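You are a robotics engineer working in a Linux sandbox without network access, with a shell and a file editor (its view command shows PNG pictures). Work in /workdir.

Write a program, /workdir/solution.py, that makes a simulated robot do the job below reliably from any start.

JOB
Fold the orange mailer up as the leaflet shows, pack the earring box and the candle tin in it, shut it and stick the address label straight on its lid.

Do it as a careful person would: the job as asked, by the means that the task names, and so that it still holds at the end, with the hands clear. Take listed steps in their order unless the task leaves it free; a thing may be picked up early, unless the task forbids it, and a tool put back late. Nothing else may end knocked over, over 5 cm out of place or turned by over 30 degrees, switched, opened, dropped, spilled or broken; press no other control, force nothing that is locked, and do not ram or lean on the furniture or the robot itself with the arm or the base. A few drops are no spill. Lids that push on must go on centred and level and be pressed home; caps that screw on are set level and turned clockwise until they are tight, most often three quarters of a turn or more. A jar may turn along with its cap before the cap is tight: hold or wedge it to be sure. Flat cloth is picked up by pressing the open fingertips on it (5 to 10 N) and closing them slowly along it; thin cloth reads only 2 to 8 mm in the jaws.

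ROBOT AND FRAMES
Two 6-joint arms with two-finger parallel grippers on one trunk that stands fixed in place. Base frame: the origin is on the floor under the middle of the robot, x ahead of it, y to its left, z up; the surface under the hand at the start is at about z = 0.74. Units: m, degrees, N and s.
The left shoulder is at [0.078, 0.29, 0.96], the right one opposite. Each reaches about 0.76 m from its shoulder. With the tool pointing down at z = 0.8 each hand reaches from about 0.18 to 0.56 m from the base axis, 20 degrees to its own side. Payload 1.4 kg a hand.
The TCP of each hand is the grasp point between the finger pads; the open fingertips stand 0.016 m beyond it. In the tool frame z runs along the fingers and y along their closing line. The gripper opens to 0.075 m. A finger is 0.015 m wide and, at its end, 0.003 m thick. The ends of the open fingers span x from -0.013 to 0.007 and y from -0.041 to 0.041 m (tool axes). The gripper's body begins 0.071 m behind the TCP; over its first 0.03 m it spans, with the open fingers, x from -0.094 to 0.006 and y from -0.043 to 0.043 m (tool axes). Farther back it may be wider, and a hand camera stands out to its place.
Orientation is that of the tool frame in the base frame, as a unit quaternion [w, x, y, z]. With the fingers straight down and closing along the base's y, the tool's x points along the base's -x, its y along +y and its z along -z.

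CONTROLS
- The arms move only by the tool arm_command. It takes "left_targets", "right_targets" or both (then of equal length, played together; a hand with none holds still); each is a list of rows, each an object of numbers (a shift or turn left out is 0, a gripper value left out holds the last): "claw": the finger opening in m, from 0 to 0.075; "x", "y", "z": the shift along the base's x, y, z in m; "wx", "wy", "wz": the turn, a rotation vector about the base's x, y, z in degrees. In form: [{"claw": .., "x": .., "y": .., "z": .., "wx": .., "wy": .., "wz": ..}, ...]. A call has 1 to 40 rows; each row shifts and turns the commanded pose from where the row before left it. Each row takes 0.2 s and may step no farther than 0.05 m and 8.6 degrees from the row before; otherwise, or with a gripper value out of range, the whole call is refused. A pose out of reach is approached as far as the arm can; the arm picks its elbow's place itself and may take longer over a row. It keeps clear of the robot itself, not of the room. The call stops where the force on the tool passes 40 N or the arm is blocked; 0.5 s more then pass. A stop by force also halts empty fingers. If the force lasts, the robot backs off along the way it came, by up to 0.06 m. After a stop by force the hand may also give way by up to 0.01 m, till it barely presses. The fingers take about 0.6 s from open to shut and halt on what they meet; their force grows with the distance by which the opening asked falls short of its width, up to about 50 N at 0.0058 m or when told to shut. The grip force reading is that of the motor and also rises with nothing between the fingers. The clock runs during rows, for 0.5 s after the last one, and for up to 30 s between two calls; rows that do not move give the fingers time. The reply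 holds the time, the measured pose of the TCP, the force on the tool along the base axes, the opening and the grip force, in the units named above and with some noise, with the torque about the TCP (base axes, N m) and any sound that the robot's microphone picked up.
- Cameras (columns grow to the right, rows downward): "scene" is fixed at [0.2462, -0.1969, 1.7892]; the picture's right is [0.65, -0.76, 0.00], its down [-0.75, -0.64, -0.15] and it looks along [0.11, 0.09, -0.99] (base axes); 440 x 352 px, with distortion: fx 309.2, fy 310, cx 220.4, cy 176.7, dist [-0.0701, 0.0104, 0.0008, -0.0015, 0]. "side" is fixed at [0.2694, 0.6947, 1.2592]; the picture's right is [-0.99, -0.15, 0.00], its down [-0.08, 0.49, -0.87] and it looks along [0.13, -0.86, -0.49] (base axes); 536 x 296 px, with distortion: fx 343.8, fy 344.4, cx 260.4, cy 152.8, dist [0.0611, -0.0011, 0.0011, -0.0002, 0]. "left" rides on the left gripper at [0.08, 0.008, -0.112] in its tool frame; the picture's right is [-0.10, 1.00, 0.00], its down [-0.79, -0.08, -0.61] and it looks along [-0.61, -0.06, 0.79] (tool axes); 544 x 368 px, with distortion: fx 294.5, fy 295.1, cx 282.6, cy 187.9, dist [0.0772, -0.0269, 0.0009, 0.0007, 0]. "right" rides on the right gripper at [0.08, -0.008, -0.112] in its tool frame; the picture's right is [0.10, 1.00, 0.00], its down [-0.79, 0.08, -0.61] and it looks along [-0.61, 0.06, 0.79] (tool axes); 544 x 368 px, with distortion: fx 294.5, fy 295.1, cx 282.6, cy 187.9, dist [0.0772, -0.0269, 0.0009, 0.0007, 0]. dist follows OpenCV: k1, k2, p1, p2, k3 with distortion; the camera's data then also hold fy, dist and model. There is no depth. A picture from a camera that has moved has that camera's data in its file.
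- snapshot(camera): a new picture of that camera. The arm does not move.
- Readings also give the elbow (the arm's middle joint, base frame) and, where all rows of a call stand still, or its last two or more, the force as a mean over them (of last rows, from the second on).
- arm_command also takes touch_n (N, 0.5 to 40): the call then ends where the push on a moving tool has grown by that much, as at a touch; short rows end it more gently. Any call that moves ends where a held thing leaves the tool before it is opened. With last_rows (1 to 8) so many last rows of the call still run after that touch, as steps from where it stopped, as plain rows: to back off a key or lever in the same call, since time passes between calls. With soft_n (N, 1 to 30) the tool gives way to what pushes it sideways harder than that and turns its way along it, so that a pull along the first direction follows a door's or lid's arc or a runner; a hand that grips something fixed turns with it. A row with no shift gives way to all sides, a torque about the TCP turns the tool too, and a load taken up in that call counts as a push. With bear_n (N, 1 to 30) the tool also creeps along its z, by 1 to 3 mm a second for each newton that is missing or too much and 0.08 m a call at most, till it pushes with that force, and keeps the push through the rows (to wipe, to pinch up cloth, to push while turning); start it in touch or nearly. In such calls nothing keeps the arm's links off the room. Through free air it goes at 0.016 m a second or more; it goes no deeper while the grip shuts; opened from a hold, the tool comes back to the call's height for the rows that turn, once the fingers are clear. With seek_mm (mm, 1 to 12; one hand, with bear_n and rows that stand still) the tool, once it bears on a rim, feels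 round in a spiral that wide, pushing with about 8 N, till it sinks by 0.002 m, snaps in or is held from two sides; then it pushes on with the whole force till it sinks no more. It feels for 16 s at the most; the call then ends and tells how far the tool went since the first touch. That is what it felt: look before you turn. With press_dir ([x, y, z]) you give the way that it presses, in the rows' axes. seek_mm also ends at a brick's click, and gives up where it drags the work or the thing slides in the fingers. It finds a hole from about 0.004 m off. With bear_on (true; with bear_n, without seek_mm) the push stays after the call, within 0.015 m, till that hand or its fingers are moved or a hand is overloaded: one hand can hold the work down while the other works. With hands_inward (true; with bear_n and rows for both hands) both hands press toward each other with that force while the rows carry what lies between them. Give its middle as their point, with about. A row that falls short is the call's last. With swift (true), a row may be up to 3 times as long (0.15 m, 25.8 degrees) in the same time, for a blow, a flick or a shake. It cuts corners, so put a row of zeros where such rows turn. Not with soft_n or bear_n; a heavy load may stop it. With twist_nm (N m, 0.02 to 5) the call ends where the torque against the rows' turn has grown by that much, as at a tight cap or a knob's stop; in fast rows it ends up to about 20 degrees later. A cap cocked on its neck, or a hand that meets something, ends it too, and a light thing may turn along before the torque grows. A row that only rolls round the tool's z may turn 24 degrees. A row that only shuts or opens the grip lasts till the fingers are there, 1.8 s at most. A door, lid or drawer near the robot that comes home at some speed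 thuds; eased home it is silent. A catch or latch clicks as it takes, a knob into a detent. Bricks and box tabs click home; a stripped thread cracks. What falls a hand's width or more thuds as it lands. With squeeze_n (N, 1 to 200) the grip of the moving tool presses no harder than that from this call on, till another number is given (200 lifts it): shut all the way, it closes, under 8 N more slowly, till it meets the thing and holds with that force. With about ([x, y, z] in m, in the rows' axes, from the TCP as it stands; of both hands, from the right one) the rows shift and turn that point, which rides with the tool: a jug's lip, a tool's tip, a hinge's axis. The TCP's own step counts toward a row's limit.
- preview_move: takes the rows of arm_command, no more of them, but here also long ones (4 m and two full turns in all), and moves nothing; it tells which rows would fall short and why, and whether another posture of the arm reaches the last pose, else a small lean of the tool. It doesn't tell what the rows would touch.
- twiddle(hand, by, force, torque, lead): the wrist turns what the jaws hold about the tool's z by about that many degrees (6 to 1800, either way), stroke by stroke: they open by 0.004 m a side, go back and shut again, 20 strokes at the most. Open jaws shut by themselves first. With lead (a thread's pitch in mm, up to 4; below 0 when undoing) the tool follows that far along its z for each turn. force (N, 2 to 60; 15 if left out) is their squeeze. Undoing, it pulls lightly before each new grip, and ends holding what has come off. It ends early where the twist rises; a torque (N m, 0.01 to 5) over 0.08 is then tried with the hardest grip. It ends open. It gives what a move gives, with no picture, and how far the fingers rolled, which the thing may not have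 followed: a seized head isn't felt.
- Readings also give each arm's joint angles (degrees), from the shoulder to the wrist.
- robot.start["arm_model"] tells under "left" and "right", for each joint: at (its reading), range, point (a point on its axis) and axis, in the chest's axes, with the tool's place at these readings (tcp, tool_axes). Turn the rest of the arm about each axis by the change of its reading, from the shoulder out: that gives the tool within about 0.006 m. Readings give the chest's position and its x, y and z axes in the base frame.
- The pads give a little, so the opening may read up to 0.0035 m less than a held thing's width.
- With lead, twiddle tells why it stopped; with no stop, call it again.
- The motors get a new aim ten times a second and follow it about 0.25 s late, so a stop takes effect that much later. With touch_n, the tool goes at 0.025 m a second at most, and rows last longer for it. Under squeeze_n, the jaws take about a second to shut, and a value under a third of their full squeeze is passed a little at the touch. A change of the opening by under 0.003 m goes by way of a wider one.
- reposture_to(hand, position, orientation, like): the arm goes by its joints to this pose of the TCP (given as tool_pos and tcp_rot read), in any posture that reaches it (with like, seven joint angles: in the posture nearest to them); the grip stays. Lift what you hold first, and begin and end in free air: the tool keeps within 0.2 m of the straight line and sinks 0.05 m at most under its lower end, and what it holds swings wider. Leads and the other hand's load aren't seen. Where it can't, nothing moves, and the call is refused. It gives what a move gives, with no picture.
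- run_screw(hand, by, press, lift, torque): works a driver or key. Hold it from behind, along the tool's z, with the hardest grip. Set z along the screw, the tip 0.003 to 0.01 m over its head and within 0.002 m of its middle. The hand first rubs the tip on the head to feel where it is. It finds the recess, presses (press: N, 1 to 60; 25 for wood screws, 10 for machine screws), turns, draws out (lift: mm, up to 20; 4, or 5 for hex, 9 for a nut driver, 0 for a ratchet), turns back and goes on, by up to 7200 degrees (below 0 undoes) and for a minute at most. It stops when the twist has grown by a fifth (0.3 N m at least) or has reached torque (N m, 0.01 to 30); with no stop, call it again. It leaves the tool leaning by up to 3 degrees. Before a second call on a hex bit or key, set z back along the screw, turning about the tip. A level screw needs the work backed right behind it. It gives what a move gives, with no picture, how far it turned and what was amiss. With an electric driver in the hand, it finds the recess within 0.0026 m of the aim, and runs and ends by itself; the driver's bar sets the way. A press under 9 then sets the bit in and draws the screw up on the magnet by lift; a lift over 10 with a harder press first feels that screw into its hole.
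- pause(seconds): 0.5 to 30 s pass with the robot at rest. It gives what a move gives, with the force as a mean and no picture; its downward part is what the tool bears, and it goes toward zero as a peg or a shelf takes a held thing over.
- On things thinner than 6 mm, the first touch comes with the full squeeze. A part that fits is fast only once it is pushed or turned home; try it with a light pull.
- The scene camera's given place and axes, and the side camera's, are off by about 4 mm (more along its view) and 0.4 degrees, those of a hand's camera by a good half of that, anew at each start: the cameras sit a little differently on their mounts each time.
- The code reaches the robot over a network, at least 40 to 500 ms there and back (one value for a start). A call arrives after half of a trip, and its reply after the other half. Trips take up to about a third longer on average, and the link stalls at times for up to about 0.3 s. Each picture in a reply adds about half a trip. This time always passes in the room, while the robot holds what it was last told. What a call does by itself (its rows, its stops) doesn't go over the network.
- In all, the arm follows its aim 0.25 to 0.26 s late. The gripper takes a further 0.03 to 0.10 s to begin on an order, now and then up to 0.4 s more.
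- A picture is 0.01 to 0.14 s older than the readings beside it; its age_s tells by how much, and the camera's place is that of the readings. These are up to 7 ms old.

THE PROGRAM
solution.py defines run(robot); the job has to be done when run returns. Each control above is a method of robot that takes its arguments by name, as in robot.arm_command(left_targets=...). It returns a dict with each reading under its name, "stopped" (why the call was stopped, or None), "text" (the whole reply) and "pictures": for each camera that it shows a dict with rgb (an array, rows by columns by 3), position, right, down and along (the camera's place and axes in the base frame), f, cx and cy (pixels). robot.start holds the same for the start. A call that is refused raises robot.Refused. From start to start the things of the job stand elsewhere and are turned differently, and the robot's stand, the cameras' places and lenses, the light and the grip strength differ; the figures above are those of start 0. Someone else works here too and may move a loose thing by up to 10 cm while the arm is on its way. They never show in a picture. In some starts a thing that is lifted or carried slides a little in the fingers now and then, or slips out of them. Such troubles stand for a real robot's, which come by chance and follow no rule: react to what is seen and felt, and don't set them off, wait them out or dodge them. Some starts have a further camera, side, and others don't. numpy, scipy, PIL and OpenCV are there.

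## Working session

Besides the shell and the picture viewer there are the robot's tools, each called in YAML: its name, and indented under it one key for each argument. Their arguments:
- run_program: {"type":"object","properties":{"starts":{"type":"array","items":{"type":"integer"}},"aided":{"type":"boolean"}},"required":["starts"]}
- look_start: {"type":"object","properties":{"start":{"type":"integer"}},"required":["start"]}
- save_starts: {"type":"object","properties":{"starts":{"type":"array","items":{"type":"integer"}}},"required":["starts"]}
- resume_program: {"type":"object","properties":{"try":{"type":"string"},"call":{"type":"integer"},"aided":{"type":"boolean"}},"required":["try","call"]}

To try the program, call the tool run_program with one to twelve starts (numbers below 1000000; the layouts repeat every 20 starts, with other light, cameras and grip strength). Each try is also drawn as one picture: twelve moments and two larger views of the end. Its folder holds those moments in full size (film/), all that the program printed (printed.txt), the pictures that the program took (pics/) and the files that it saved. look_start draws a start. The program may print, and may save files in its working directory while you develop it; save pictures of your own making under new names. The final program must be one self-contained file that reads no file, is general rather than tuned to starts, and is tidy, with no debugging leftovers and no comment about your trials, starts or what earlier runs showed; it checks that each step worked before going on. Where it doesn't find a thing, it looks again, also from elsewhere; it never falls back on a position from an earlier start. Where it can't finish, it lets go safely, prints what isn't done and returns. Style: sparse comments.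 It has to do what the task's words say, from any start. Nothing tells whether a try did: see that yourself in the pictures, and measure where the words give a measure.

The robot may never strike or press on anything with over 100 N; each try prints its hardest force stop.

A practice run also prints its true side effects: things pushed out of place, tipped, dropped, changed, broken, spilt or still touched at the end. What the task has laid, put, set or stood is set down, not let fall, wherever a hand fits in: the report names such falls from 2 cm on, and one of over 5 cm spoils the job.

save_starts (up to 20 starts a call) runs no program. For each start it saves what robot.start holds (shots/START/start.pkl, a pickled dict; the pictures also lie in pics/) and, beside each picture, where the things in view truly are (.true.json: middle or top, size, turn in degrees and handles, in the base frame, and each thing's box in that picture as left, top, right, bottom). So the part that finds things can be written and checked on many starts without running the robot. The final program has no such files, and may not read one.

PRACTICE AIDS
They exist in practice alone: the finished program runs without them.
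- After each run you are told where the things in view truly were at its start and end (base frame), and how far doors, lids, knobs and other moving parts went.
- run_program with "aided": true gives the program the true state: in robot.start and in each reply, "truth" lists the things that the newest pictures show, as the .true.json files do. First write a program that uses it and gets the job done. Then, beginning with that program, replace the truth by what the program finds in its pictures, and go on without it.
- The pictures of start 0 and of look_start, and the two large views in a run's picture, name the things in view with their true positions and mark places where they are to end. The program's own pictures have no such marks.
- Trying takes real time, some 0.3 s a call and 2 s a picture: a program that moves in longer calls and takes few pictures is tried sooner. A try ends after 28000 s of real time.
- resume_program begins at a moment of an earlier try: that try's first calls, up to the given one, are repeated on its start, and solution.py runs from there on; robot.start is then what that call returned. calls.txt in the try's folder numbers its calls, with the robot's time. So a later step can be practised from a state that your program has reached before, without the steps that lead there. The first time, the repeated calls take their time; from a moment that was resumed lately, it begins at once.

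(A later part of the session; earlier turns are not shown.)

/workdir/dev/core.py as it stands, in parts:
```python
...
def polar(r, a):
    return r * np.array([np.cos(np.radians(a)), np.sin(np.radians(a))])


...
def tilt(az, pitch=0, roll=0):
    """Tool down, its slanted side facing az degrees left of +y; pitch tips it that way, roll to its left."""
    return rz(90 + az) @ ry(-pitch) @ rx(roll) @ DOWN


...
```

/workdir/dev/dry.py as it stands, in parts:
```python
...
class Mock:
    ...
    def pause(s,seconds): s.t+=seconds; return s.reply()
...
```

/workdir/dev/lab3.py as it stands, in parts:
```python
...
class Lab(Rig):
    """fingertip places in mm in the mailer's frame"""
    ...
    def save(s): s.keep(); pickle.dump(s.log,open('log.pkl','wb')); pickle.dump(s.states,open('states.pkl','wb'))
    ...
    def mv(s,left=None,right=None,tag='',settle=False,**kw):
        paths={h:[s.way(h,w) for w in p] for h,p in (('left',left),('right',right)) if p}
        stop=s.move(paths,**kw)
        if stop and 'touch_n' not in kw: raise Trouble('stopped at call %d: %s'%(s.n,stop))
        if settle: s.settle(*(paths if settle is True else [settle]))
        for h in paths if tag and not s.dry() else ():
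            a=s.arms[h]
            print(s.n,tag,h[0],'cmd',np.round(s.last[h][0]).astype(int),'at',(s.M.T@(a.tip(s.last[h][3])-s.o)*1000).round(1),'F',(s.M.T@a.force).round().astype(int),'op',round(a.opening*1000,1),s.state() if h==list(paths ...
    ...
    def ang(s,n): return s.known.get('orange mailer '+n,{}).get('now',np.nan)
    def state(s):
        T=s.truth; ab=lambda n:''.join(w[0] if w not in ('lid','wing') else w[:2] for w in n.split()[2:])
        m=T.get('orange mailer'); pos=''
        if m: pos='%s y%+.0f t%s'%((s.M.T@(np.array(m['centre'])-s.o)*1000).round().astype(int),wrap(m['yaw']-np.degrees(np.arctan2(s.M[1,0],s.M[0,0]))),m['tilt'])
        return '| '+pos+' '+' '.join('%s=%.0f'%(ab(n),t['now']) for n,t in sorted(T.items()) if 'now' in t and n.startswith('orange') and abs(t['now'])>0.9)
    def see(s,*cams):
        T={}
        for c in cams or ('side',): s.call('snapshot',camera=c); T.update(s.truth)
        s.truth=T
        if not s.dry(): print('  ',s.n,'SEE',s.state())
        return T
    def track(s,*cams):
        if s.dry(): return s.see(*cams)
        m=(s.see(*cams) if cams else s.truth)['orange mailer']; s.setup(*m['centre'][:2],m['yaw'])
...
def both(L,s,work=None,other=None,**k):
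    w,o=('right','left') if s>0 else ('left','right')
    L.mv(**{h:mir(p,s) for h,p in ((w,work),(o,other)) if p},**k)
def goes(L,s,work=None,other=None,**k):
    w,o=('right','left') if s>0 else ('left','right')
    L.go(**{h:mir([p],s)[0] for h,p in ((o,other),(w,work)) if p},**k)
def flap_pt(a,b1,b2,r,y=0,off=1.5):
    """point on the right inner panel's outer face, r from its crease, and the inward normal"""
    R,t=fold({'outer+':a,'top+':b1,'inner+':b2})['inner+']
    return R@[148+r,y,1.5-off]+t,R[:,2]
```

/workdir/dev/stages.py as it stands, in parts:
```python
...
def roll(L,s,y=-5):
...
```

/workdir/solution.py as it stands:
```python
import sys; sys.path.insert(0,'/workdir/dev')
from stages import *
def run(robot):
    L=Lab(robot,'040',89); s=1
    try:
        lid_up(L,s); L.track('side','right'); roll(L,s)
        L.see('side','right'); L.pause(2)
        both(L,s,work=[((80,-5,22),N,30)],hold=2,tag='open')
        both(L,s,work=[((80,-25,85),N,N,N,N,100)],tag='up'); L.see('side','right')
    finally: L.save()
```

```bash
cd /workdir; cat runs/040_start17/solution.py; echo ------; cat runs/040_start17/printed.txt | cut -c1-200 | head -70; echo -----; cat runs/029_start17/solution.py; cat dev/dry.py dev/lg.py
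```

```text
import sys; sys.path.insert(0,'/workdir/dev')
from stages import *
def run(robot):
    L=Lab(robot,'029',39); s=1
    try:
        X=20; T=lambda r: tilt(-90,0,r); C=T(40); G=rz(-18)@T(90)
        def arc(an,F,v,r=135):
            y,z=polar(r,an); return ((X,51.5-y,z+2),C,2,0,(0,*polar(F,90-an)),v)
        L.pause(30); print(L.state())
        L.mv(right=[arc(k,0,200) for k in np.linspace(140,55,6)],tag='rest'); L.see('side','right')
        backframe(L); a0=L.ang('back wall'); f0=L.ang('front wall')
        if L.dry(): a0=85
        def g(a,f,d=14,o=0,F=(0,0),v=100,X=32):
            p,R=on('front',{'front':f},tipped(a),(X,-51.5-d,1.5),G)
            return (p,R,o,0,(0,*F),v)
        L.mv(left=[((0,245,3),N,N,N,N,100),((0,260,60),N,N,N,N,150),((-20,300,160),T(0))],right=[((32,-40,150),tilt(-90,15,20),40,0,N,150),g(a0,f0,68,40,v=150),g(a0,f0,14,40,v=80)],settle='right',tag='over')
        L.mv(right=[g(a0,f0)],hold=3,tag='pinch')
        for a,b in ((70,72),(55,62),(35,68),(15,88),(0,106)):
            F=polar(3.6*(a<60),-90-a)+polar(4*(20<a<60),-a)+[0,-3*(a==0)]
            L.mv(right=[g(a,b-a,F=F,v=70)],tag=(a,b-a))
        L.pause(4)
        L.mv(right=[g(0,70,F=(0,-1))],tag='back'); L.mv(right=[g(0,70,o=50)],hold=3); L.mv(right=[g(0,70,100,o=50)],tag='up')
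        L.track('side','right')
        if L.dry(): L.assume={'back':80,'front':64}; L.known['orange mailer front wall']['now']=64; L.setup(0.385,-0.017,-24)
        L.go(right=((90,-300,150),tilt(-20,15),2,0))
        H0=tilt(-90,10,0); pinch_front(L,s,H0); slide(L,s,0.385,0.034,-90,H0)
        both(L,s,other=[((-50,-54,17),N,24)],hold=3); both(L,s,other=[((-50,-54,16),H)]); both(L,s,other=[((-50,-52.5,16),N,0)],hold=3); press(L,s); L.track('side','left','right')
        ears(L,s); lid_up(L,s); L.track('side','right'); roll(L,s)
        L.see('side','right'); L.pause(2)
        both(L,s,work=[((80,-5,22),N,30)],hold=2,tag='open')
        both(L,s,work=[((80,-25,85),N,N,N,N,100)],tag='up'); L.see('side','right')
    finally: L.save()
------
| [ 0 99 40] y+0 t154 bw=139 fw=4 li=14 rbe=-6
41 rest r cmd [ 20 -26 113] at [ 22.1 -25.3 111.8] F [ 3  2 -1] op 2.9 | [ 0 44 53] y+0 t82 bw=82 fw=2
   43 SEE | [ 0 44 53] y+0 t82 bw=82 fw=2
47 over l cmd [-20 300 160] at [-18.6 302.3 156.5] F [2 1 0] op 2.1 
47 over r cmd [ 32  35 117] at [ 31.   35.5 120. ] F [ 0 -1  0] op 40.0 | [ 0 43 53] y+0 t82 bw=82 fw=2
48 pinch r cmd [ 32  35 117] at [ 30.6  35.7 120.2] F [1 2 0] op 2.2 | [ 0 45 53] y+0 t82 bw=82 fw=1
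49 (70, 2) r cmd [ 32  12 112] at [ 31.7  12.8 115. ] F [3 4 0] op 2.2 | [-1 35 51] y+1 t71 bw=71
50 (55, 7) r cmd [ 32 -14  98] at [ 31.  -20.8  97.4] F [1 0 5] op 2.2 | [ 0 20 43] y+1 t53 bw=71 fw=9
51 (35, 33) r cmd [ 32 -38  74] at [ 31.2 -35.3  74.6] F [-1  0  3] op 2.2 | [ 0 16 32] y+0 t36 bw=71 fw=30
52 (15, 73) r cmd [ 32 -48  42] at [ 30.  -47.3  41.7] F [ 0 -3  2] op 2.2 | [ 1  5 14] y+1 t14 bw=71 fw=72 row=1
53 (0, 106) r cmd [ 32 -48  15] at [ 28.6 -45.6  15.6] F [-2 -3  4] op 2.2 | [1 4 2] y+0 t0 bw=71 fw=104
55 back r cmd [ 32 -56  15] at [ 31.6 -56.4  15.5] F [0 2 0] op 2.2 | [1 3 2] y+1 t0 bw=71 fw=69
57 up r cmd [ 32 -86  95] at [ 31.1 -86.1  98. ] F [ 0  0 -2] op 50.0 | [1 3 1] y+1 t0 bw=71 fw=59
   59 SEE | [1 3 1] y+1 t0 bw=71 fw=59
66 pinch l cmd [-50 -52  16] at [-50.5 -54.3  16.6] F [ 3 -3  0] op 2.0 | [ 0 -3  2] y+0 t0 bw=72 fw=89
   74 SEE | [-1  4  1] y+0 t0 bw=73 fw=89
78 45 r cmd [110  32  12] at [105.9  26.5  12.7] F [ 1  4 -2] op 2.3 | [ 0 -1  2] y+0 t0 fw=89 rbe=56
79 90 r cmd [87 16 12] at [80.3 14.8 17.4] F [ 2  0 -1] op 2.3 | [ 0 -1  1] y+0 t0 bw=80 fw=89 rbe=100
80 125 r cmd [66 19 12] at [60.  26.8 20.8] F [2 2 0] op 2.3 | [0 0 1] y+0 t0 bw=72 fw=89 rbe=133
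81 155 r cmd [51 30 12] at [50.4 39.9 20.3] F [ 3 -2  2] op 2.3 | [0 0 1] y+0 t0 bw=65 fw=89 rbe=156
83 rest r cmd [112 -67  12] at [111.4 -67.2  13.4] F [ 1 -1  1] op 2.7 | [0 0 1] y+0 t0 bw=66 fw=89 rbe=89
84 45 r cmd [110 -32  12] at [105.  -33.   16.4] F [ 2 -4  0] op 2.2 | [-1  1  1] y+1 t0 bw=66 fw=89 rbe=89 rfe=52
85 90 r cmd [ 87 -16  12] at [ 81.7 -15.   17. ] F [ 2 -3  1] op 2.4 | [-1  1  1] y+1 t0 bw=66 fw=89 rbe=89 rfe=98
86 125 r cmd [ 66 -19  12] at [ 61.5 -23.4  15.1] F [ 2 -1  1] op 2.4 | [-1  1  1] y+1 t0 bw=66 fw=89 rbe=89 rfe=134
87 155 r cmd [ 51 -30  12] at [ 51.1 -37.   13.6] F [3 1 0] op 2.4 | [-1  1  1] y+0 t0 bw=66 fw=89 rbe=89 rfe=163
89 rest r cmd [145 -15  35] at [145.  -15.6  35.8] F [-1 -1 -1] op 2.4 | [-1  1  1] y+0 t0 bw=66 fw=89 rbe=89 rfe=94
90 lid r cmd [110  56 100] at [110.9  54.2  97.8] F [1 4 0] op 2.4 | [-1  1  1] y+1 t0 bw=67 fw=89 rbe=89 rfe=94
91 off r cmd [165  80  95] at [164.2  81.9 101.4] F [-1 -2  0] op 2.4 | [-1  1  1] y+1 t0 bw=67 fw=89 rbe=89 rfe=94
   93 SEE | [-1  1  1] y+1 t0 bw=67 fw=89 rbe=89 rfe=94
95 raised l cmd [-50 -52  44] at [-48.8 -49.   45.7] F [ 0  0 -1] op 2.3 
95 raised r cmd [216 -30   3] at [214.3 -29.7   4.3] F [0 1 0] op 2.4 | [ 0  2 16] y+0 t16 bw=67 fw=72 rfe=94
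96 under r cmd [204 -30   2] at [201.1 -28.9   3.9] F [ 3 -2  1] op 2.5 | [-4  2 16] y+0 t15 bw=67 fw=74 rfe=94 row=2
97 down l cmd [-50 -52  17] at [-55.1 -53.7  16.2] F [-1 -2 16] op 2.3 
97 down r cmd [199 -30  17] at [195.1 -28.8  19.6] F [ 4  1 -1] op 2.2 | [-6  1  2] y+1 t0 bw=67 fw=90 rfe=94 riw=7 row=8 rwt=8
98 38 r cmd [175 -30  60] at [171.  -28.2  63.4] F [ 3  1 -1] op 2.2 | [-6  1  1] y+1 t0 bw=67 fw=90 rfe=94 riw=12 row=27 rwt=13
99 70 r cmd [107  -5 103] at [ 99.6  -7.1 106.5] F [-1  3 -1] op 20.6 | [-6  1  2] y+1 t0 fw=90 rbe=89 rfe=94 riw=6 row=74 rwt=7
100 90 r cmd [ 67  -5 103] at [ 58.7  -8.2 105.5] F [ 3 -2  2] op 56.4 | [-6  1  1] y+1 t0 fw=90 rbe=90 rfe=94 riw=12 row=91 rwt=14
101 90,65 r cmd [45 -5 85] at [42.3 -8.2 83.3] F [ 3 -2  2] op 56.5 | [-6  1  1] y+1 t0 fw=90 rbe=93 rfe=94 riw=14 row=90 rwt=48
102 90,95 r cmd [38 -5 64] at [37.3 -8.8 62.2] F [1 2 4] op 56.4 | [-6  1  1] y+1 t0 bw=67 fw=90 rbe=96 rfe=94 riw=29 row=90 rwt=65
103 90,115 r cmd [38 -5 48] at [36.8 -6.3 48.5] F [0 0 4] op 56.4 | [-6  1  1] y+1 t0 bw=67 fw=90 rbe=95 rfe=94 riw=49 row=89 rwt=67
104 down r cmd [43 -5 30] at [37.7 -7.2 30.7] F [1 0 3] op 50.3 | [-6  1  1] y+1 t0 bw=67 fw=90 rbe=88 rfe=94 riw=74 row=88 rwt=63
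105 sq38 r cmd [62 -5 24] at [59.2 -6.1 24. ] F [-1  1  2] op 38.3 | [-6  1  1] y+1 t0 bw=67 fw=90 rbe=88 rfe=94 riw=85 row=88 rwt=59
  ! 106 stopped in row 3 (right hand): the held thing left the tool; the commanded pose is now the measured one []
  ! 107 stopped in row 1 (right hand): the held thing left the tool; the commanded pose is now the measured one []
107 sq26 r cmd [68 -5 22] at [65.4 -3.9 23.2] F [ 2 -1  0] op 25.1 | [-6  2  2] y+1 t0 bw=67 fw=90 rbe=89 rfe=92 riw=106 row=89 rwt=52
108 sq16 r cmd [73 -5 22] at [67.8 -3.4 22.9] F [1 1 0] op 18.3 | [-6  2  1] y+1 t0 bw=67 fw=90 rbe=89 rfe=91 riw=115 row=90 rwt=51
109 sq7 r cmd [78 -5 22] at [71.7 -3.6 22.5] F [0 1 0] op 9.9 | [-6  2  2] y+1 t0 bw=67 fw=90 rbe=90 rfe=90 riw=124 row=90 rwt=52
   111 SEE | [-6  2  2] y+1 t0 bw=67 fw=90 rbe=90 rfe=90 riw=124 row=90 rwt=53
113 open r cmd [80 -5 22] at [67.  -0.9 26.9] F [-4  2 -1] op 29.8 | [-6  2  1] y+1 t0 bw=66 fw=90 rbe=89 rfe=91 riw=112 row=89 rwt=40
114 up r cmd [ 80 -25  85] at [ 79.9 -25.6  85.4] F [ 1  0 -1] op 29.7 | [-6  2  2] y+1 t0 bw=66 fw=90 rbe=86 rfe=91 riw=70 row=52 rwt=34
   116 SEE | [-6  2  2] y+1 t0 bw=66 fw=90 rbe=86 rfe=91 riw=70 row=52 rwt=34
-----
import sys; sys.path.insert(0,'/workdir/dev')
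from lab3 import *
def run(robot):
    L=Lab(robot,'028',26)
    try:
        a=L.arms['right']; X=20; T=lambda r: tilt(-90,0,r); C=T(40)
        L.mv(right=[((30,-40,120),N,N,N,N,100)]); L.see('side','right','left')
        def frame():
            m=L.truth['orange mailer back wall']['centre']; yaw=L.truth['orange mailer']['yaw']
            c=np.array(m[:2])-(rz(yaw)@[0,0.0804,0])[:2]; L.setup(*c,yaw)
        frame()
        def arc(an,F,v,r=135):
            y,z=polar(r,an); f=polar(F,90-an)
            return ((X,51.5-y,z+2),C,2,0,(0,*f),v)
        L.mv(left=[((0,245,20),T(-25),2,0,N,150),((0,245,3),N,N,N,N,30),(N,N,N,N,(0,0,-15),60)],right=[arc(45,0,150)])
        for top,wait in ((119,0),(119,15),(135,0),(150,0),(165,0),(178,0),(178,15)):
            L.mv(right=[arc(k,2,150) for k in np.linspace(60,top-8,6)]+[arc(top,2.5,80)],tag=top)
            if wait: L.pause(wait); print(L.state())
            L.mv(right=[arc(k,0,200) for k in np.linspace(top-10,45,6)],tag='rest')
        L.pause(20); L.see('side')
    finally: L.save()
"""dry.py: runs ../solution.py against an ideal mock, from the state that its Lab(robot,'RUN',N) names"""
import sys,re,os,time; from lab3 import *
src=open('/workdir/solution.py').read(); run,n=re.search(r"Lab\(robot,'(\d+)',(\d+)\)",src).groups(); n=int(n)
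st=pickle.loads(pickle.load(open(glob.glob('/workdir/runs/%s_*/states.pkl'%run)[0],'rb'))[n])
class Mock:
    dry=1
    def __init__(s):
        s.a=st['arms']; s.P={h:[*a.sent,a.claw] for h,a in s.a.items()}; s.t=0; s.rows=0; s.start=s.reply(); s.worst=1
    def reply(s):
        r={'stopped':None,'text':'','truth':list({**st.get('known',{}),**st['truth']}.values())}
        for h,(p,R,c) in s.P.items():
            x,y,z,w=Rotation.from_matrix(R).as_quat(); r.update({h+'_tool_pos':p,h+'_tcp_rot':[w,x,y,z],h+'_opening':c,h+'_wrist_force':[0,0,0]})
        return r
    def arm_command(s,**k):
        for i in range(len(k.get('left_targets') or k['right_targets'])):
            s.t+=0.2; B={}
            for h in HANDS:
                if h+'_targets' in k:
                    r=k[h+'_targets'][i]; p,R,c=s.P[h]; s.P[h]=[p+[r['x'],r['y'],r['z']],turn([r['wx'],r['wy'],r['wz']])@R,r['claw']]
                q,room=solve(*s.P[h][:2],SIDE[h]); B[h]=spheres(q+s.a[h].offset,SIDE[h],s.P[h][2])
                if room<1: s.note('LIMIT %s %s'%(h,q.round()))
                hi=B[h][0][:,2]>0.80
                if gap((B[h][0][hi],B[h][1][hi]),[np.array(v) for v in zip(*TRUNK)])<0: s.note('TRUNK? %s'%h)
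                g=gap((B[h][0]+[0,0,1],B[h][1]),[np.eye(3)[None],np.array([[0.42,-0.323,1.778]]),np.array([[0.072,0.06,0.04]])])
                if g<0.005: s.note('PRINTER %s %.0f'%(h,1000*g))
            if apart(*B.values())<0.01: s.note('ARMS %.0f'%(1000*apart(*B.values())))
        s.t+=0.7; return s.reply()
    def note(s,m):
        f=sys._getframe()
        while f.f_code.co_filename!='solution.py': f=f.f_back
        g=sys._getframe()
        while g and 'stages' not in g.f_code.co_filename: g=g.f_back
        if g: m='(%s %d) '%(g.f_code.co_name,g.f_lineno)+m
        key=(f.f_lineno,m[:m.rfind(' ')][:30])
        if key not in seen: seen.add(key); print('line',f.f_lineno,m)
    def snapshot(s,**k): return {'stopped':None,'text':'','truth':s.reply()['truth']}
    def reposture_to(s,**k): return s.reply()
    def pause(s,seconds): s.t+=seconds; return s.reply()
seen=set(); os.chdir('/tmp'); g={}; exec(compile(src,'solution.py','exec'),g); m=Mock(); t0=time.time(); g['run'](m); print('dry ok: %.0f s robot, %.0f s cpu'%(m.t,time.time()-t0))
"""lg.py RUN: hinge angles in the log"""
import sys; from lab3 import *
d=glob.glob('/workdir/runs/%s_*'%sys.argv[1])[0]; L=pickle.load(open(d+'/log.pkl','rb')); n0=max(pickle.load(open(d+'/states.pkl','rb')))-len(L)
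ab=lambda n:''.join(w[0] if w not in ('lid','wing') else w[:2] for w in n.split()[2:])
for i,(c,r,q,o) in enumerate(L):
    T={t['name']:t for t in r.get('truth',[])}; m=T.get('orange mailer',{})
    print(n0+i+1,c[:4],r.get('t'),m.get('centre'),m.get('yaw'),m.get('tilt'),' '.join('%s=%.0f'%(ab(n),t['now']) for n,t in sorted(T.items()) if 'now' in t and abs(t['now'])>0.9))
```

```bash
cd /workdir; cat runs/041_start17/printed.txt | cut -c1-220; cat runs/041_start17/calls.txt | tail -30 | cut -c1-150; cat runs/029_start17/printed.txt | cut -c1-200
```

```text
90 lid r cmd [108  56 100] at [106.9  54.6  99.4] F [ 0  4 -1] op 2.2 | [0 1 2] y+0 t0 bw=92 fw=89 rbe=89 rfe=94 rliwi=2
92 off r cmd [165  80  95] at [163.9  82.4  99. ] F [0 1 0] op 2.2 | [0 1 2] y+0 t0 bw=81 fw=89 rbe=89 rfe=94 rliwi=2
   94 SEE | [0 1 1] y+0 t0 bw=81 fw=89 rbe=89 rfe=94 rliwi=2
96 raised l cmd [-50 -52  44] at [-48.4 -49.7  45. ] F [ 1  1 -1] op 2.0 
96 raised r cmd [216 -30   3] at [214.3 -30.1   3.8] F [ 0 -1  1] op 2.2 | [ 0  2 16] y+0 t15 bw=78 fw=74 rfe=94
97 under r cmd [204 -30   2] at [202.3 -28.7   3.5] F [ 2 -2  1] op 2.3 | [-3  0 15] y+0 t14 bw=77 fw=75 rfe=94 row=1
98 down l cmd [-50 -52  17] at [-55.6 -53.4  16.5] F [-1  0 18] op 2.0 
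98 down r cmd [199 -30  17] at [194.8 -26.6  18.9] F [ 2  1 -2] op 2.1 | [-6  1  2] y+0 t0 bw=77 fw=90 rfe=94 riw=6 row=9 rwt=7
99 38 r cmd [175 -30  60] at [170.8 -26.1  62.8] F [ 2 -1 -2] op 2.1 | [-6  1  2] y+0 t0 bw=77 fw=90 rbe=89 rfe=94 riw=12 row=27 rwt=13
100 70 r cmd [107  -5 103] at [ 99.7  -6.6 106.4] F [ 0  2 -1] op 20.4 | [-7  1  2] y+0 t0 fw=90 rbe=89 rfe=94 riw=6 rliwi=1 row=74 rwt=7
101 90 r cmd [ 67  -5 103] at [ 59.2  -8.  105.3] F [ 4 -2  1] op 55.6 | [-7  1  1] y+0 t0 fw=90 rbe=91 rfe=94 riw=12 rliwi=1 row=90 rwt=14
102 90,65 r cmd [45 -5 85] at [44.  -7.3 83.1] F [ 3 -2  3] op 55.3 | [-7  1  1] y+0 t0 fw=90 rbe=91 rfe=94 riw=18 rliwi=1 row=90 rwt=43
103 90,95 r cmd [38 -5 64] at [38.3 -7.8 61. ] F [1 0 4] op 55.5 | [-7  1  1] y+0 t0 bw=77 fw=90 rbe=95 rfe=94 riw=30 rliwi=1 row=90 rwt=65
104 90,115 r cmd [38 -5 48] at [38.6 -5.5 47.4] F [-1  0  3] op 55.5 | [-6  1  1] y+0 t0 bw=77 fw=90 rbe=91 rfe=94 riw=49 rliwi=1 row=87 rwt=69
105 down r cmd [43 -5 30] at [38.8 -6.7 29.3] F [-1  0  2] op 49.5 | [-6  1  1] y+0 t0 bw=77 fw=90 rbe=89 rfe=94 riw=71 rliwi=1 row=88 rwt=68
106 sq38 r cmd [62 -5 24] at [58.8 -5.7 23.7] F [ 2 -1  2] op 38.2 | [-6  1  1] y+0 t0 bw=77 fw=90 rbe=89 rfe=94 riw=78 rliwi=1 row=88 rwt=67
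107 sq26 r cmd [68 -5 22] at [64.6 -5.4 22.3] F [ 2 -1  1] op 25.7 | [-6  1  1] y+0 t0 bw=77 fw=90 rbe=89 rfe=93 riw=94 rliwi=1 row=89 rwt=64
108 sq16 r cmd [73 -5 22] at [68.9 -5.1 22. ] F [ 2 -1  2] op 16.7 | [-6  1  2] y+0 t0 bw=78 fw=90 rbe=89 rfe=89 riw=107 rliwi=1 row=89 rwt=62
109 sq7 r cmd [78 -5 22] at [72.4 -5.4 21.8] F [ 1 -1  0] op 8.8 | [-6  1  2] y+0 t0 bw=78 fw=90 rbe=90 rfe=90 riw=118 rliwi=1 row=90 rwt=62
   111 SEE | [-6  1  2] y+0 t0 bw=78 fw=90 rbe=90 rfe=90 riw=119 rliwi=1 row=90 rwt=61
113 open r cmd [80 -5 22] at [71.2 -2.9 24.4] F [-3  1 -1] op 30.4 | [-6  1  2] y+0 t0 bw=79 fw=90 rbe=89 rfe=90 riw=107 rliwi=1 row=89 rwt=52
114 up r cmd [ 80 -25  85] at [ 78.8 -26.   85.2] F [ 0  0 -1] op 30.0 | [-6  1  2] y+0 t0 fw=90 rbe=87 rfe=90 riw=67 rliwi=1 row=51 rwt=36
   116 SEE | [-6  1  2] y+0 t0 fw=90 rbe=87 rfe=90 riw=67 rliwi=1 row=51 rwt=36
87 196.8 s arm_command
88 200.4 s pause
89 202.6 s arm_command
90 207.6 s arm_command
91 210.2 s pause
92 211.8 s arm_command
93 211.9 s snapshot
94 212.1 s snapshot
95 213.6 s arm_command
96 215.4 s arm_command
97 216.6 s arm_command
98 218.7 s arm_command
99 220.5 s arm_command
100 223.1 s arm_command
101 224.3 s arm_command
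102 225.7 s arm_command
103 227.0 s arm_command
104 228.0 s arm_command
105 229.2 s arm_command
106 230.4 s arm_command
107 231.7 s arm_command
108 232.7 s arm_command
109 233.7 s arm_command
110 233.8 s snapshot
111 234.0 s snapshot
112 236.7 s pause
113 237.9 s arm_command
114 239.3 s arm_command
115 239.4 s snapshot
116 239.7 s snapshot
   30 SEE | [ 1 47 45] y+3 t57 bw=56 fw=1
32 119 r cmd [ 20 117 120] at [ 21.7 117.4 121.2] F [-2 -5 -1] op 2.6 | [ 0 77 52] y+0 t120 bw=115 fw=1 li=6
33 rest r cmd [ 20 -44  97] at [ 21.8 -43.5  98. ] F [ 2  2 -1] op 2.6 | [ 0 24 46] y+0 t58 bw=58 fw=1
34 119 r cmd [ 20 117 120] at [ 21.4 116.5 121.1] F [-1 -4  1] op 2.6 | [-1 77 51] y+0 t120 bw=115 fw=1 li=5
| [ 0 77 52] y+0 t120 bw=115 fw=1 li=5
36 rest r cmd [ 20 -44  97] at [ 22.8 -44.9  96.7] F [ 1  2 -1] op 2.6 | [-1 28 48] y+0 t63 bw=63 fw=1
37 135 r cmd [ 20 147  97] at [ 20.8 148.8  97.6] F [-3 -5  1] op 2.6 | [ 0 88 42] y+0 t136 bw=132 fw=1 li=5
38 rest r cmd [ 20 -44  97] at [ 21.  -44.7 100.3] F [2 2 0] op 2.6 | [ 0 31 50] y+0 t68 bw=67 fw=1
39 150 r cmd [ 20 168  69] at [ 20.4 172.6  76.8] F [-4 -6  3] op 2.7 | [ 0 98 40] y+0 t152 bw=138 fw=4 li=14 rbe=-3
40 rest r cmd [ 20 -44  97] at [ 22.1 -45.1  99.6] F [ 2  1 -1] op 2.7 | [ 0 36 51] y+0 t73 bw=73 fw=2
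41 165 r cmd [ 20 182  37] at [ 21.7 190.9  52.2] F [ 0 -1  2] op 2.6 | [  0 111  40] y+0 t171 bw=139 fw=4 li=32 rbe=-5
42 rest r cmd [ 20 -44  97] at [ 20.6 -45.1  98.9] F [0 2 0] op 3.0 | [ 0 51 64] y+0 t89 bw=78 fw=2 li=11
43 178 r cmd [ 20 186   7] at [ 20.8 195.8  17.9] F [-1 -2  4] op 2.7 | [  0 127  36] y+0 t164 bw=139 li=58 rbe=-5
44 rest r cmd [ 20 -44  97] at [ 21.8 -45.  101. ] F [1 1 0] op 2.7 | [ 0 73 74] y+0 t108 bw=84 fw=1 li=24 rbe=-1
45 178 r cmd [ 20 186   7] at [ 21.6 192.6  19. ] F [-2 -5  5] op 2.9 | [  0 130  36] y+0 t162 bw=137 fw=-2 li=61 rbe=-3
| [  0 130  36] y+0 t162 bw=137 fw=-2 li=61 rbe=-4
47 rest r cmd [ 20 -44  97] at [ 20.4 -45.1  96. ] F [2 2 0] op 2.8 | [ 0 86 78] y+0 t120 bw=87 li=33 rbe=-1
   49 SEE | [ 0 86 78] y+0 t120 bw=87 li=33 rbe=-1
```

```bash
cd /workdir
cat > solution.py <<'E'
import sys; sys.path.insert(0,'/workdir/dev')
from stages import *
import time
def run(robot):
    L=Lab(robot,'029',39); s=1
    try:
        X=20; T=lambda r: tilt(-90,0,r); C=T(40)
        def arc(an,F,v,r=135):
            y,z=polar(r,an); return ((X,51.5-y,z+2),C,2,0,(0,*polar(F,90-an)),v)
        for n in (2,2,4):
            t=time.time()
            for _ in range(n): L.pause(30)
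            print(n,L.state(),time.time()-t)
            L.mv(right=[arc(k,0,200) for k in np.linspace(140,55,6)],tag='rest')
            if n==4: break
            L.mv(right=[arc(k,2,150) for k in np.linspace(60,142,6)]+[arc(150,2.5,80)],tag='top')
        L.pause(30); print(L.state()); L.pause(30); print(L.state())
    finally: L.save()
E
cd dev; python dry.py
```

```text
2 | [ 0 98 40] y+0 t152 bw=138 fw=4 li=14 rbe=-3 0.0012159347534179688
2 | [ 0 98 40] y+0 t152 bw=138 fw=4 li=14 rbe=-3 0.0011272430419921875
4 | [ 0 98 40] y+0 t152 bw=138 fw=4 li=14 rbe=-3 0.0016207695007324219
| [ 0 98 40] y+0 t152 bw=138 fw=4 li=14 rbe=-3
| [ 0 98 40] y+0 t152 bw=138 fw=4 li=14 rbe=-3
dry ok: 312 s robot, 0 s cpu
```

resume_program:
  try: "029_start17"
  call: 39
  aided: true

```text
start 17: the program ran to its end; ended at 410 s after 15 calls; force stops 0; side effects: order box flap is still touched; picture: runs/042_start17/film.png
truly, at the start (base frame, m): orange mailer middle [0.376, -0.01, 0.741], turned -97.0 degrees; earring box middle [0.351, 0.301, 0.748], turned -130.0 degrees; orange mailer inside top [0.38, -0.011, 0.743], turned -97.0 degrees; candle tin middle [0.451, 0.268, 0.748], turned -139.0 degrees; address label middle [0.388, -0.325, 0.815], turned -88.0 degrees; orange mailer right front ear middle [0.285, -0.102, 0.741], turned to -0.0 degrees (shut 90.0, open 0.0); orange mailer front wall middle [0.296, 0.0, 0.741], turned to 0.0 degrees (shut 90.0, open 0.0); orange mailer right outer wall middle [0.362, -0.122, 0.741], turned to -0.0 degrees (shut 90.0, open 0.0); orange mailer right wall top middle [0.358, -0.154, 0.741], turned to -0.0 degrees (shut 90.0, open 0.0); orange mailer right inner wall middle [0.354, -0.185, 0.741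], turned to -0.0 degrees (shut 90.0, open 0.0); orange mailer left inner wall middle [0.398, 0.165, 0.741], turned to -0.0 degrees (shut 90.0, open 0.0); orange mailer left wall top middle [0.394, 0.134, 0.741], turned to -0.0 degrees (shut 90.0, open 0.0); orange mailer left front ear middle [0.31, 0.101, 0.741], turned to -0.0 degrees (shut 90.0, open 0.0); orange mailer left outer wall middle [0.39, 0.102, 0.741], turned to -0.0 degrees (shut 90.0, open 0.0); orange mailer right back ear middle [0.442, -0.121, 0.741], turned to 0.0 degrees (shut 90.0, open 0.0); orange mailer back wall middle [0.456, -0.02, 0.741], turned to -0.0 degrees (shut 90.0, open 0.0)
truly, at the end (base frame, m): orange mailer middle [0.398, 0.017, 0.793], turned -24.0 degrees; earring box middle [0.351, 0.301, 0.748], turned -130.0 degrees; orange mailer inside top [0.399, 0.019, 0.789], turned -24.0 degrees; candle tin middle [0.451, 0.268, 0.748], turned -139.0 degrees; address label middle [0.388, -0.325, 0.815], turned -88.0 degrees; orange mailer tuck flap middle [0.475, 0.191, 0.741], turned to -0.1 degrees (shut 90.0, open 0.0); orange mailer front wall middle [0.393, 0.008, 0.872], turned to 1.4 degrees (shut 90.0, open 0.0); orange mailer lid middle [0.444, 0.123, 0.742], turned to 0.1 degrees (shut 90.0, open 0.0); orange mailer right front ear middle [0.487, -0.033, 0.871], turned to 0.0 degrees (shut 90.0, open 0.0); orange mailer left lid wing middle [0.359, 0.161, 0.742], turned to 0.5 degrees (shut 90.0, open 0.0); orange mailer right lid wing middle [0.53, 0.085, 0.742], turned to 0.2 degrees (shut 90.0, open 0.0); orange mailer left front ear middle [0.3, 0.05, 0.871], turned to 0.1 degrees (shut 90.0, open 0.0); orange mailer right outer wall middle [0.501, -0.028, 0.793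], turned to -0.3 degrees (shut 90.0, open 0.0); orange mailer right wall top middle [0.53, -0.041, 0.793], turned to 0.0 degrees (shut 90.0, open 0.0); orange mailer left outer wall middle [0.295, 0.063, 0.793], turned to -0.3 degrees (shut 90.0, open 0.0); orange mailer back wall middle [0.412, 0.051, 0.742], turned to 81.9 degrees (shut 90.0, open 0.0)
truly, parts that move: orange mailer right front ear turns from 90 (shut) to 0 (open) degrees: -0 at the start, -0 to -0 on the way, 0 at the end; orange mailer front wall turns from 90 (shut) to 0 (open) degrees: 0 at the start, 0 to 3.9 on the way, 1.4 at the end; orange mailer right outer wall turns from 90 (shut) to 0 (open) degrees: -0 at the start, -0.4 to -0 on the way, -0.3 at the end; orange mailer right wall top turns from 90 (shut) to 0 (open) degrees: -0 at the start, -0 to -0 on the way, 0 at the end; orange mailer right inner wall turns from 90 (shut) to 0 (open) degrees: -0 at the start, -0 to -0 on the way, -0 at the end; orange mailer left inner wall turns from 90 (shut) to 0 (open) degrees: -0 at the start, -0 to -0 on the way, -0 at the end; orange mailer left wall top turns from 90 (shut) to 0 (open) degrees: -0 at the start, -0 to -0 on the way, -0 at the end; orange mailer left front ear turns from 90 (shut) to 0 (open) degrees: -0 at the start, -0 to 0.1 on the way, 0.1 at the end
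2 | [ 0 99 40] y+0 t154 bw=139 fw=4 li=14 rbe=-6 43.06604051589966
42 rest r cmd [ 20 -26 113] at [ 23.1 -26.3 111.5] F [ 3  2 -1] op 3.0 | [ 0 44 53] y+0 t82 bw=82 fw=2
43 top r cmd [ 20 168  69] at [ 21.6 171.7  76.2] F [-3 -6  3] op 2.7 | [ 0 98 40] y+0 t152 bw=138 fw=4 li=14 rbe=-3
2 | [-1 99 40] y+0 t154 bw=139 fw=4 li=14 rbe=-6 43.612685680389404
46 rest r cmd [ 20 -26 113] at [ 21.4 -25.1 112.9] F [3 2 0] op 2.8 | [ 0 44 53] y+0 t82 bw=82 fw=2
47 top r cmd [ 20 168  69] at [ 20.  171.8  76.1] F [-3 -5  3] op 2.7 | [-1 99 40] y+0 t152 bw=138 fw=4 li=14 rbe=-3
4 | [-1 99 40] y+0 t154 bw=140 fw=4 li=14 rbe=-7 95.18634009361267
52 rest r cmd [ 20 -26 113] at [ 21.  -26.6 116.7] F [3 1 0] op 3.2 | [ 0 44 53] y+0 t82 bw=82 fw=2
| [ 0 44 53] y+0 t82 bw=82 fw=1
| [ 0 43 53] y+0 t82 bw=82 fw=1
```

```bash
cd /workdir
cat >> dev/stages.py <<'E'
U=tilt(0,0,24); B=tilt(0,30,15)
def chord(f,Ln,Fa,Ft,R=U,v=50,dz=-12):
    x,z=polar(Ln,f); fx,fz=polar(-Fa,f)+polar(Ft,f+90)
    return ((83.2+x,-30,z+dz),R,2,1,(fx,0,fz),v)
def push(a,b,F,claw,r=40,R=B,y=-5,v=60):
    p,n=flap_pt(a,b/2,b/2,r,y,3); return (p,R,claw,1,n*F,v)
def lift_flap(L,s):
    goes(L,s,work=((216,-30,30),U,2,1))
    both(L,s,other=[(HOLD,H,0,0,N,100),((-50,-51.5,44),N,0,N,N,60)],work=[((216,-30,12),N,2,1,N,60),((216,-30,3),U)],tag='raised')
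    both(L,s,work=[((204,-30,2),N,N,N,(-3,0,0),50)],tag='under')
    both(L,s,other=[(HOLD,N,0,N,N,60),(N,N,0,N,(0,0,-14),60)],work=[chord(10,120,4,1),chord(14,119,4.5,1.5)],tag='down')
    both(L,s,work=[chord(25,118,4,2),chord(38,117,3,2.4)],tag='38')
    both(L,s,work=[push(50,20,2.5,2,R=tilt(0,15,22),y=-20),push(70,20,2.5,2)],tag='70')
    both(L,s,work=[push(50,10,0,2,R=tilt(0,15,22),v=150),push(25,0,0,2,R=tilt(0,0,30),v=150),((215,-5,50),tilt(0,0,40),N,N,N,150)],tag='off')
def lid_up2(L,s):
    R=tilt(0,0,40)
    both(L,s,work=[((205,90,80),R,2,0,N,150),((160,125,90),),((108,118,90),N,N,N,N,100),((108,75,100),),((108,56,100),N,N,N,(0,-1,0),60)],tag='lid')
    L.pause(2)
    both(L,s,work=[((108,80,100),N,N,N,N,60),((165,85,95),N,N,N,N,150),((215,70,70),),((215,-5,50),)],tag='off')
def roll_over(L,s,y=-5):
    both(L,s,work=[push(25,0,0,2,R=tilt(0,0,30),v=150),push(50,10,1,2,R=tilt(0,15,22),v=100),push(70,20,2.5,20)],tag='70')
    both(L,s,work=[push(80,22,3,40),push(90,26,3.5,56)],tag='90')
    both(L,s,work=[push(90,65,4,56)],tag='90,65')
    both(L,s,work=[push(90,95,4,56)],tag='90,95')
    both(L,s,work=[push(90,115,3,56,42)],tag='90,115')
    both(L,s,work=[((43,y,30),tilt(0,30,10),50,1,(0,0,-3),50)],tag='down')
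    for c,z in ((38,24),(26,22),(16,22),(7,22)):
        both(L,s,work=[((81-c/2,y,z),tilt(0,30,c/6),c,0,(-1,0,-c/12),50)],hold=1,tag='sq%d'%c)
E
cat > solution.py <<'E'
import sys; sys.path.insert(0,'/workdir/dev')
from stages import *
def run(robot):
    L=Lab(robot,'040',89); s=1
    try:
        lift_flap(L,s); L.track('side','right'); lid_up2(L,s); L.track('side','right'); roll_over(L,s)
        L.see('side','right'); L.pause(2)
        both(L,s,work=[((80,-5,22),N,30)],hold=2,tag='open')
        both(L,s,work=[((80,-25,85),N,N,N,N,100)],tag='up'); L.see('side','right')
    finally: L.save()
E
cd dev; python dry.py
```

```text
line 6 (lift_flap 64) PRINTER right 2
dry ok: 42 s robot, 0 s cpu
```

resume_program:
  try: "040_start17"
  call: 89
  aided: true

```text
start 17: the program ran to its end; ended at 246 s after 31 calls; force stops 0; side effects: order box front is still touched; picture: runs/043_start17/film.png
truly, at the start (base frame, m): orange mailer middle [0.376, -0.01, 0.741], turned -97.0 degrees; earring box middle [0.351, 0.301, 0.748], turned -130.0 degrees; orange mailer inside top [0.38, -0.011, 0.743], turned -97.0 degrees; candle tin middle [0.451, 0.268, 0.748], turned -139.0 degrees; address label middle [0.388, -0.325, 0.815], turned -88.0 degrees; orange mailer right front ear middle [0.285, -0.102, 0.741], turned to -0.0 degrees (shut 90.0, open 0.0); orange mailer front wall middle [0.296, 0.0, 0.741], turned to 0.0 degrees (shut 90.0, open 0.0); orange mailer right outer wall middle [0.362, -0.122, 0.741], turned to -0.0 degrees (shut 90.0, open 0.0); orange mailer right wall top middle [0.358, -0.154, 0.741], turned to -0.0 degrees (shut 90.0, open 0.0); orange mailer right inner wall middle [0.354, -0.185, 0.741], turned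 to -0.0 degrees (shut 90.0, open 0.0); orange mailer left inner wall middle [0.398, 0.165, 0.741], turned to -0.0 degrees (shut 90.0, open 0.0); orange mailer left wall top middle [0.394, 0.134, 0.741], turned to -0.0 degrees (shut 90.0, open 0.0); orange mailer left front ear middle [0.31, 0.101, 0.741], turned to -0.0 degrees (shut 90.0, open 0.0); orange mailer left outer wall middle [0.39, 0.102, 0.741], turned to -0.0 degrees (shut 90.0, open 0.0); orange mailer right back ear middle [0.442, -0.121, 0.741], turned to 0.0 degrees (shut 90.0, open 0.0); orange mailer back wall middle [0.456, -0.02, 0.741], turned to -0.0 degrees (shut 90.0, open 0.0)
truly, at the end (base frame, m): orange mailer middle [0.39, 0.04, 0.742], turned -90.0 degrees; earring box middle [0.351, 0.301, 0.748], turned -130.0 degrees; orange mailer inside top [0.394, 0.04, 0.743], turned -90.0 degrees; candle tin middle [0.451, 0.268, 0.748], turned -139.0 degrees; address label middle [0.388, -0.325, 0.815], turned -88.0 degrees; orange mailer left front ear middle [0.338, 0.142, 0.769], turned to 0.1 degrees (shut 90.0, open 0.0); orange mailer right inner wall middle [0.39, -0.051, 0.803], turned to 63.0 degrees (shut 90.0, open 0.0); orange mailer front wall middle [0.338, 0.04, 0.77], turned to 89.5 degrees (shut 90.0, open 0.0); orange mailer right front ear middle [0.361, -0.04, 0.769], turned to 89.4 degrees (shut 90.0, open 0.0); orange mailer right wall top middle [0.391, -0.079, 0.79], turned to 46.7 degrees (shut 90.0, open 0.0); orange mailer left outer wall middle [0.389, 0.153, 0.742], turned to 0.5 degrees (shut 90.0, open 0.0); orange mailer right outer wall middle [0.39, -0.061, 0.764], turned to 51.4 degrees (shut 90.0, open 0.0); orange mailer right back ear middle [0.424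, -0.04, 0.772], turned to 88.0 degrees (shut 90.0, open 0.0); orange mailer right lid wing middle [0.459, -0.052, 0.849], turned to 1.5 degrees (shut 90.0, open 0.0); orange mailer left wall top middle [0.389, 0.185, 0.742], turned to -0.0 degrees (shut 90.0, open 0.0); orange mailer left back ear middle [0.445, 0.143, 0.769], turned to 0.0 degrees (shut 90.0, open 0.0)
truly, parts that move: orange mailer right front ear turns from 90 (shut) to 0 (open) degrees: -0 at the start, -0 to 93.6 on the way, 89.4 at the end; orange mailer front wall turns from 90 (shut) to 0 (open) degrees: 0 at the start, 0 to 89.5 on the way, 89.5 at the end; orange mailer right outer wall turns from 90 (shut) to 0 (open) degrees: -0 at the start, -0 to 90.5 on the way, 51.4 at the end; orange mailer right wall top turns from 90 (shut) to 0 (open) degrees: -0 at the start, -0 to 85.4 on the way, 46.7 at the end; orange mailer right inner wall turns from 90 (shut) to 0 (open) degrees: -0 at the start, -0 to 111.7 on the way, 63 at the end; orange mailer left inner wall turns from 90 (shut) to 0 (open) degrees: -0 at the start, -0 to -0 on the way, 0 at the end; orange mailer left wall top turns from 90 (shut) to 0 (open) degrees: -0 at the start, -0 to -0 on the way, -0 at the end; orange mailer left front ear turns from 90 (shut) to 0 (open) degrees: -0 at the start, -0 to 0.1 on the way, 0.1 at the end
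 bw=66 fw=89 rbe=89 rfe=94 riw=12 row=28 rwt=13
95 70 r cmd [107  -5 103] at [ 99.6  -7.4 105.1] F [-1  3  0] op 2.6 | [-6  1  1] y+0 t0 fw=89 rbe=89 rfe=94 riw=7 row=74 rwt=8
96 off r cmd [215  -5  50] at [215.6  -5.9  50.7] F [-1 -4  0] op 2.6 | [-6  1  2] y+0 t0 bw=67 fw=89 rfe=94 riw=1 row=34 rwt=1
   98 SEE | [-6  1  2] y+0 t0 bw=67 fw=89 rfe=94 riw=1 row=34 rwt=1
99 lid r cmd [108  56 100] at [106.8  53.7 100.1] F [0 2 0] op 2.6 | [0 0 2] y+0 t0 fw=89 rbe=89 riw=1 rliwi=2 row=34 rwt=1
101 off r cmd [215  -5  50] at [213.3  -3.3  51.7] F [ 2  3 -1] op 2.6 | [0 0 2] y+0 t0 bw=81 fw=89 rfe=94 riw=1 row=34 rwt=1
   103 SEE | [0 0 2] y+0 t0 bw=81 fw=89 rfe=94 riw=1 row=34 rwt=1
104 70 r cmd [107  -5 103] at [ 99.4  -4.  107.2] F [-1  2  0] op 20.4 | [0 0 2] y+0 t0 fw=89 rbe=89 rfe=94 riw=4 rliwi=2 row=80 rwt=5
105 90 r cmd [ 67  -5 103] at [ 60.9  -8.  105.1] F [ 3 -2  2] op 55.5 | [0 0 2] y+0 t0 fw=89 rbe=91 rfe=94 riw=13 rliwi=2 row=90 rwt=18
106 90,65 r cmd [45 -5 85] at [41.  -8.  83.8] F [ 2 -1  3] op 55.8 | [0 0 1] y+0 t0 fw=89 rbe=91 rfe=94 riw=14 rliwi=2 row=90 rwt=51
107 90,95 r cmd [38 -5 64] at [38.6 -9.3 59.8] F [0 0 3] op 55.9 | [0 0 1] y+0 t0 bw=81 fw=89 rbe=90 rfe=94 riw=24 rliwi=2 row=90 rwt=73
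108 90,115 r cmd [38 -5 48] at [40.  -6.8 46.5] F [-1  0  3] op 55.9 | [0 0 1] y+0 t0 bw=82 fw=89 rbe=90 rfe=94 riw=39 rliwi=2 row=90 rwt=76
109 down r cmd [43 -5 30] at [41.2 -7.7 29.4] F [ 1 -4  3] op 49.9 | [1 0 1] y+0 t0 bw=82 fw=89 rbe=90 rfe=94 riw=54 rliwi=2 row=90 rwt=80
110 sq38 r cmd [62 -5 24] at [64.3 -5.8 22.4] F [ 3 -1  2] op 38.0 | [1 0 1] y+0 t0 bw=83 fw=89 rbe=90 rfe=94 riw=60 rliwi=2 row=90 rwt=83
111 sq26 r cmd [68 -5 22] at [70.5 -5.7 20.8] F [ 2 -1  2] op 25.9 | [1 0 2] y+0 t0 bw=83 fw=89 rbe=90 rfe=94 riw=73 rliwi=2 row=90 rwt=85
112 sq16 r cmd [73 -5 22] at [75.1 -5.6 20.8] F [ 4 -1  1] op 17.3 | [0 0 1] y+0 t0 bw=82 fw=89 rbe=89 rfe=90 riw=89 rliwi=2 row=89 rwt=80
113 sq7 r cmd [78 -5 22] at [78.7 -5.4 21.7] F [2 0 1] op 8.9 | [1 0 2] y+0 t0 bw=82 fw=90 rbe=90 rfe=90 riw=112 rliwi=2 row=90 rwt=68
   115 SEE | [1 0 2] y+0 t0 bw=82 fw=90 rbe=90 rfe=90 riw=112 rliwi=2 row=90 rwt=68
117 open r cmd [80 -5 22] at [76.5 -2.9 23.3] F [-3  1 -1] op 30.0 | [1 0 2] y+0 t0 bw=82 fw=89 rbe=89 rfe=89 riw=93 rliwi=2 row=88 rwt=67
118 up r cmd [ 80 -25  85] at [ 78.9 -26.1  87.5] F [-1  1 -1] op 29.8 | [1 0 2] y+0 t0 fw=90 rbe=88 rfe=89 riw=63 rliwi=2 row=51 rwt=47
   120 SEE | [1 0 2] y+0 t0 fw=90 rbe=88 rfe=89 riw=63 rliwi=2 row=51 rwt=47
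```

```bash
cd /workdir
cat > solution.py <<'E'
import sys; sys.path.insert(0,'/workdir/dev')
from stages import *
def run(robot):
    L=Lab(robot,'043',111); s=1; y=-5
    def rep(): print('      ',[L.ang(n) for n in ('right outer wall','right wall top','right inner wall','back wall')],L.log[-1][1]['right_gripper_force'])
    try:
        G=tilt(0,30,1)
        both(L,s,work=[((70,y,36),N,N,0,N,50)],tag='up'); rep()
        for c,z in ((19,34),(15,31),(12,28),(12,20),(12,12),(9,10)):
            both(L,s,work=[((81-c/2,y,z),G,c,0,(0,0,-4),30)],hold=2,tag='sq%d'%c); rep()
        L.see('side','right')
        both(L,s,work=[((76,y,12),G,20,0,N,50)],hold=2,tag='open'); rep()
        both(L,s,work=[((76,y,36),G,20,0,N,50)],tag='up'); rep()
        both(L,s,work=[((78,y,36),G,0,0,N,50)],hold=6,tag='sq',squeeze_n=12); rep()
        for z in (28,20,12): both(L,s,work=[((78,y,z),G,0,0,(0,0,-10),30)],hold=2,tag='slide'); rep()
        L.see('side','right')
        both(L,s,work=[((78,y,14),G,30)],hold=2,tag='open'); rep()
    finally: L.save()
E
cd dev; python dry.py
```

```text
Traceback (most recent call last):
  File "/workdir/dev/dry.py", line 39, in <module>
    seen=set(); os.chdir('/tmp'); g={}; exec(compile(src,'solution.py','exec'),g); m=Mock(); t0=time.time(); g['run'](m); print('dry ok: %.0f s robot, %.0f s cpu'%(m.t,time.time()-t0))
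                                                                                                             ~~~~~~~~^^^
  File "solution.py", line 8, in run
    both(L,s,work=[((70,y,36),N,N,0,N,50)],tag='up'); rep()
                                                      ~~~^^
  File "solution.py", line 5, in rep
    def rep(): print('      ',[L.ang(n) for n in ('right outer wall','right wall top','right inner wall','back wall')],L.log[-1][1]['right_gripper_force'])
                                                                                                                       ~~~~~~~~~~~~^^^^^^^^^^^^^^^^^^^^^^^
KeyError: 'right_gripper_force'
```

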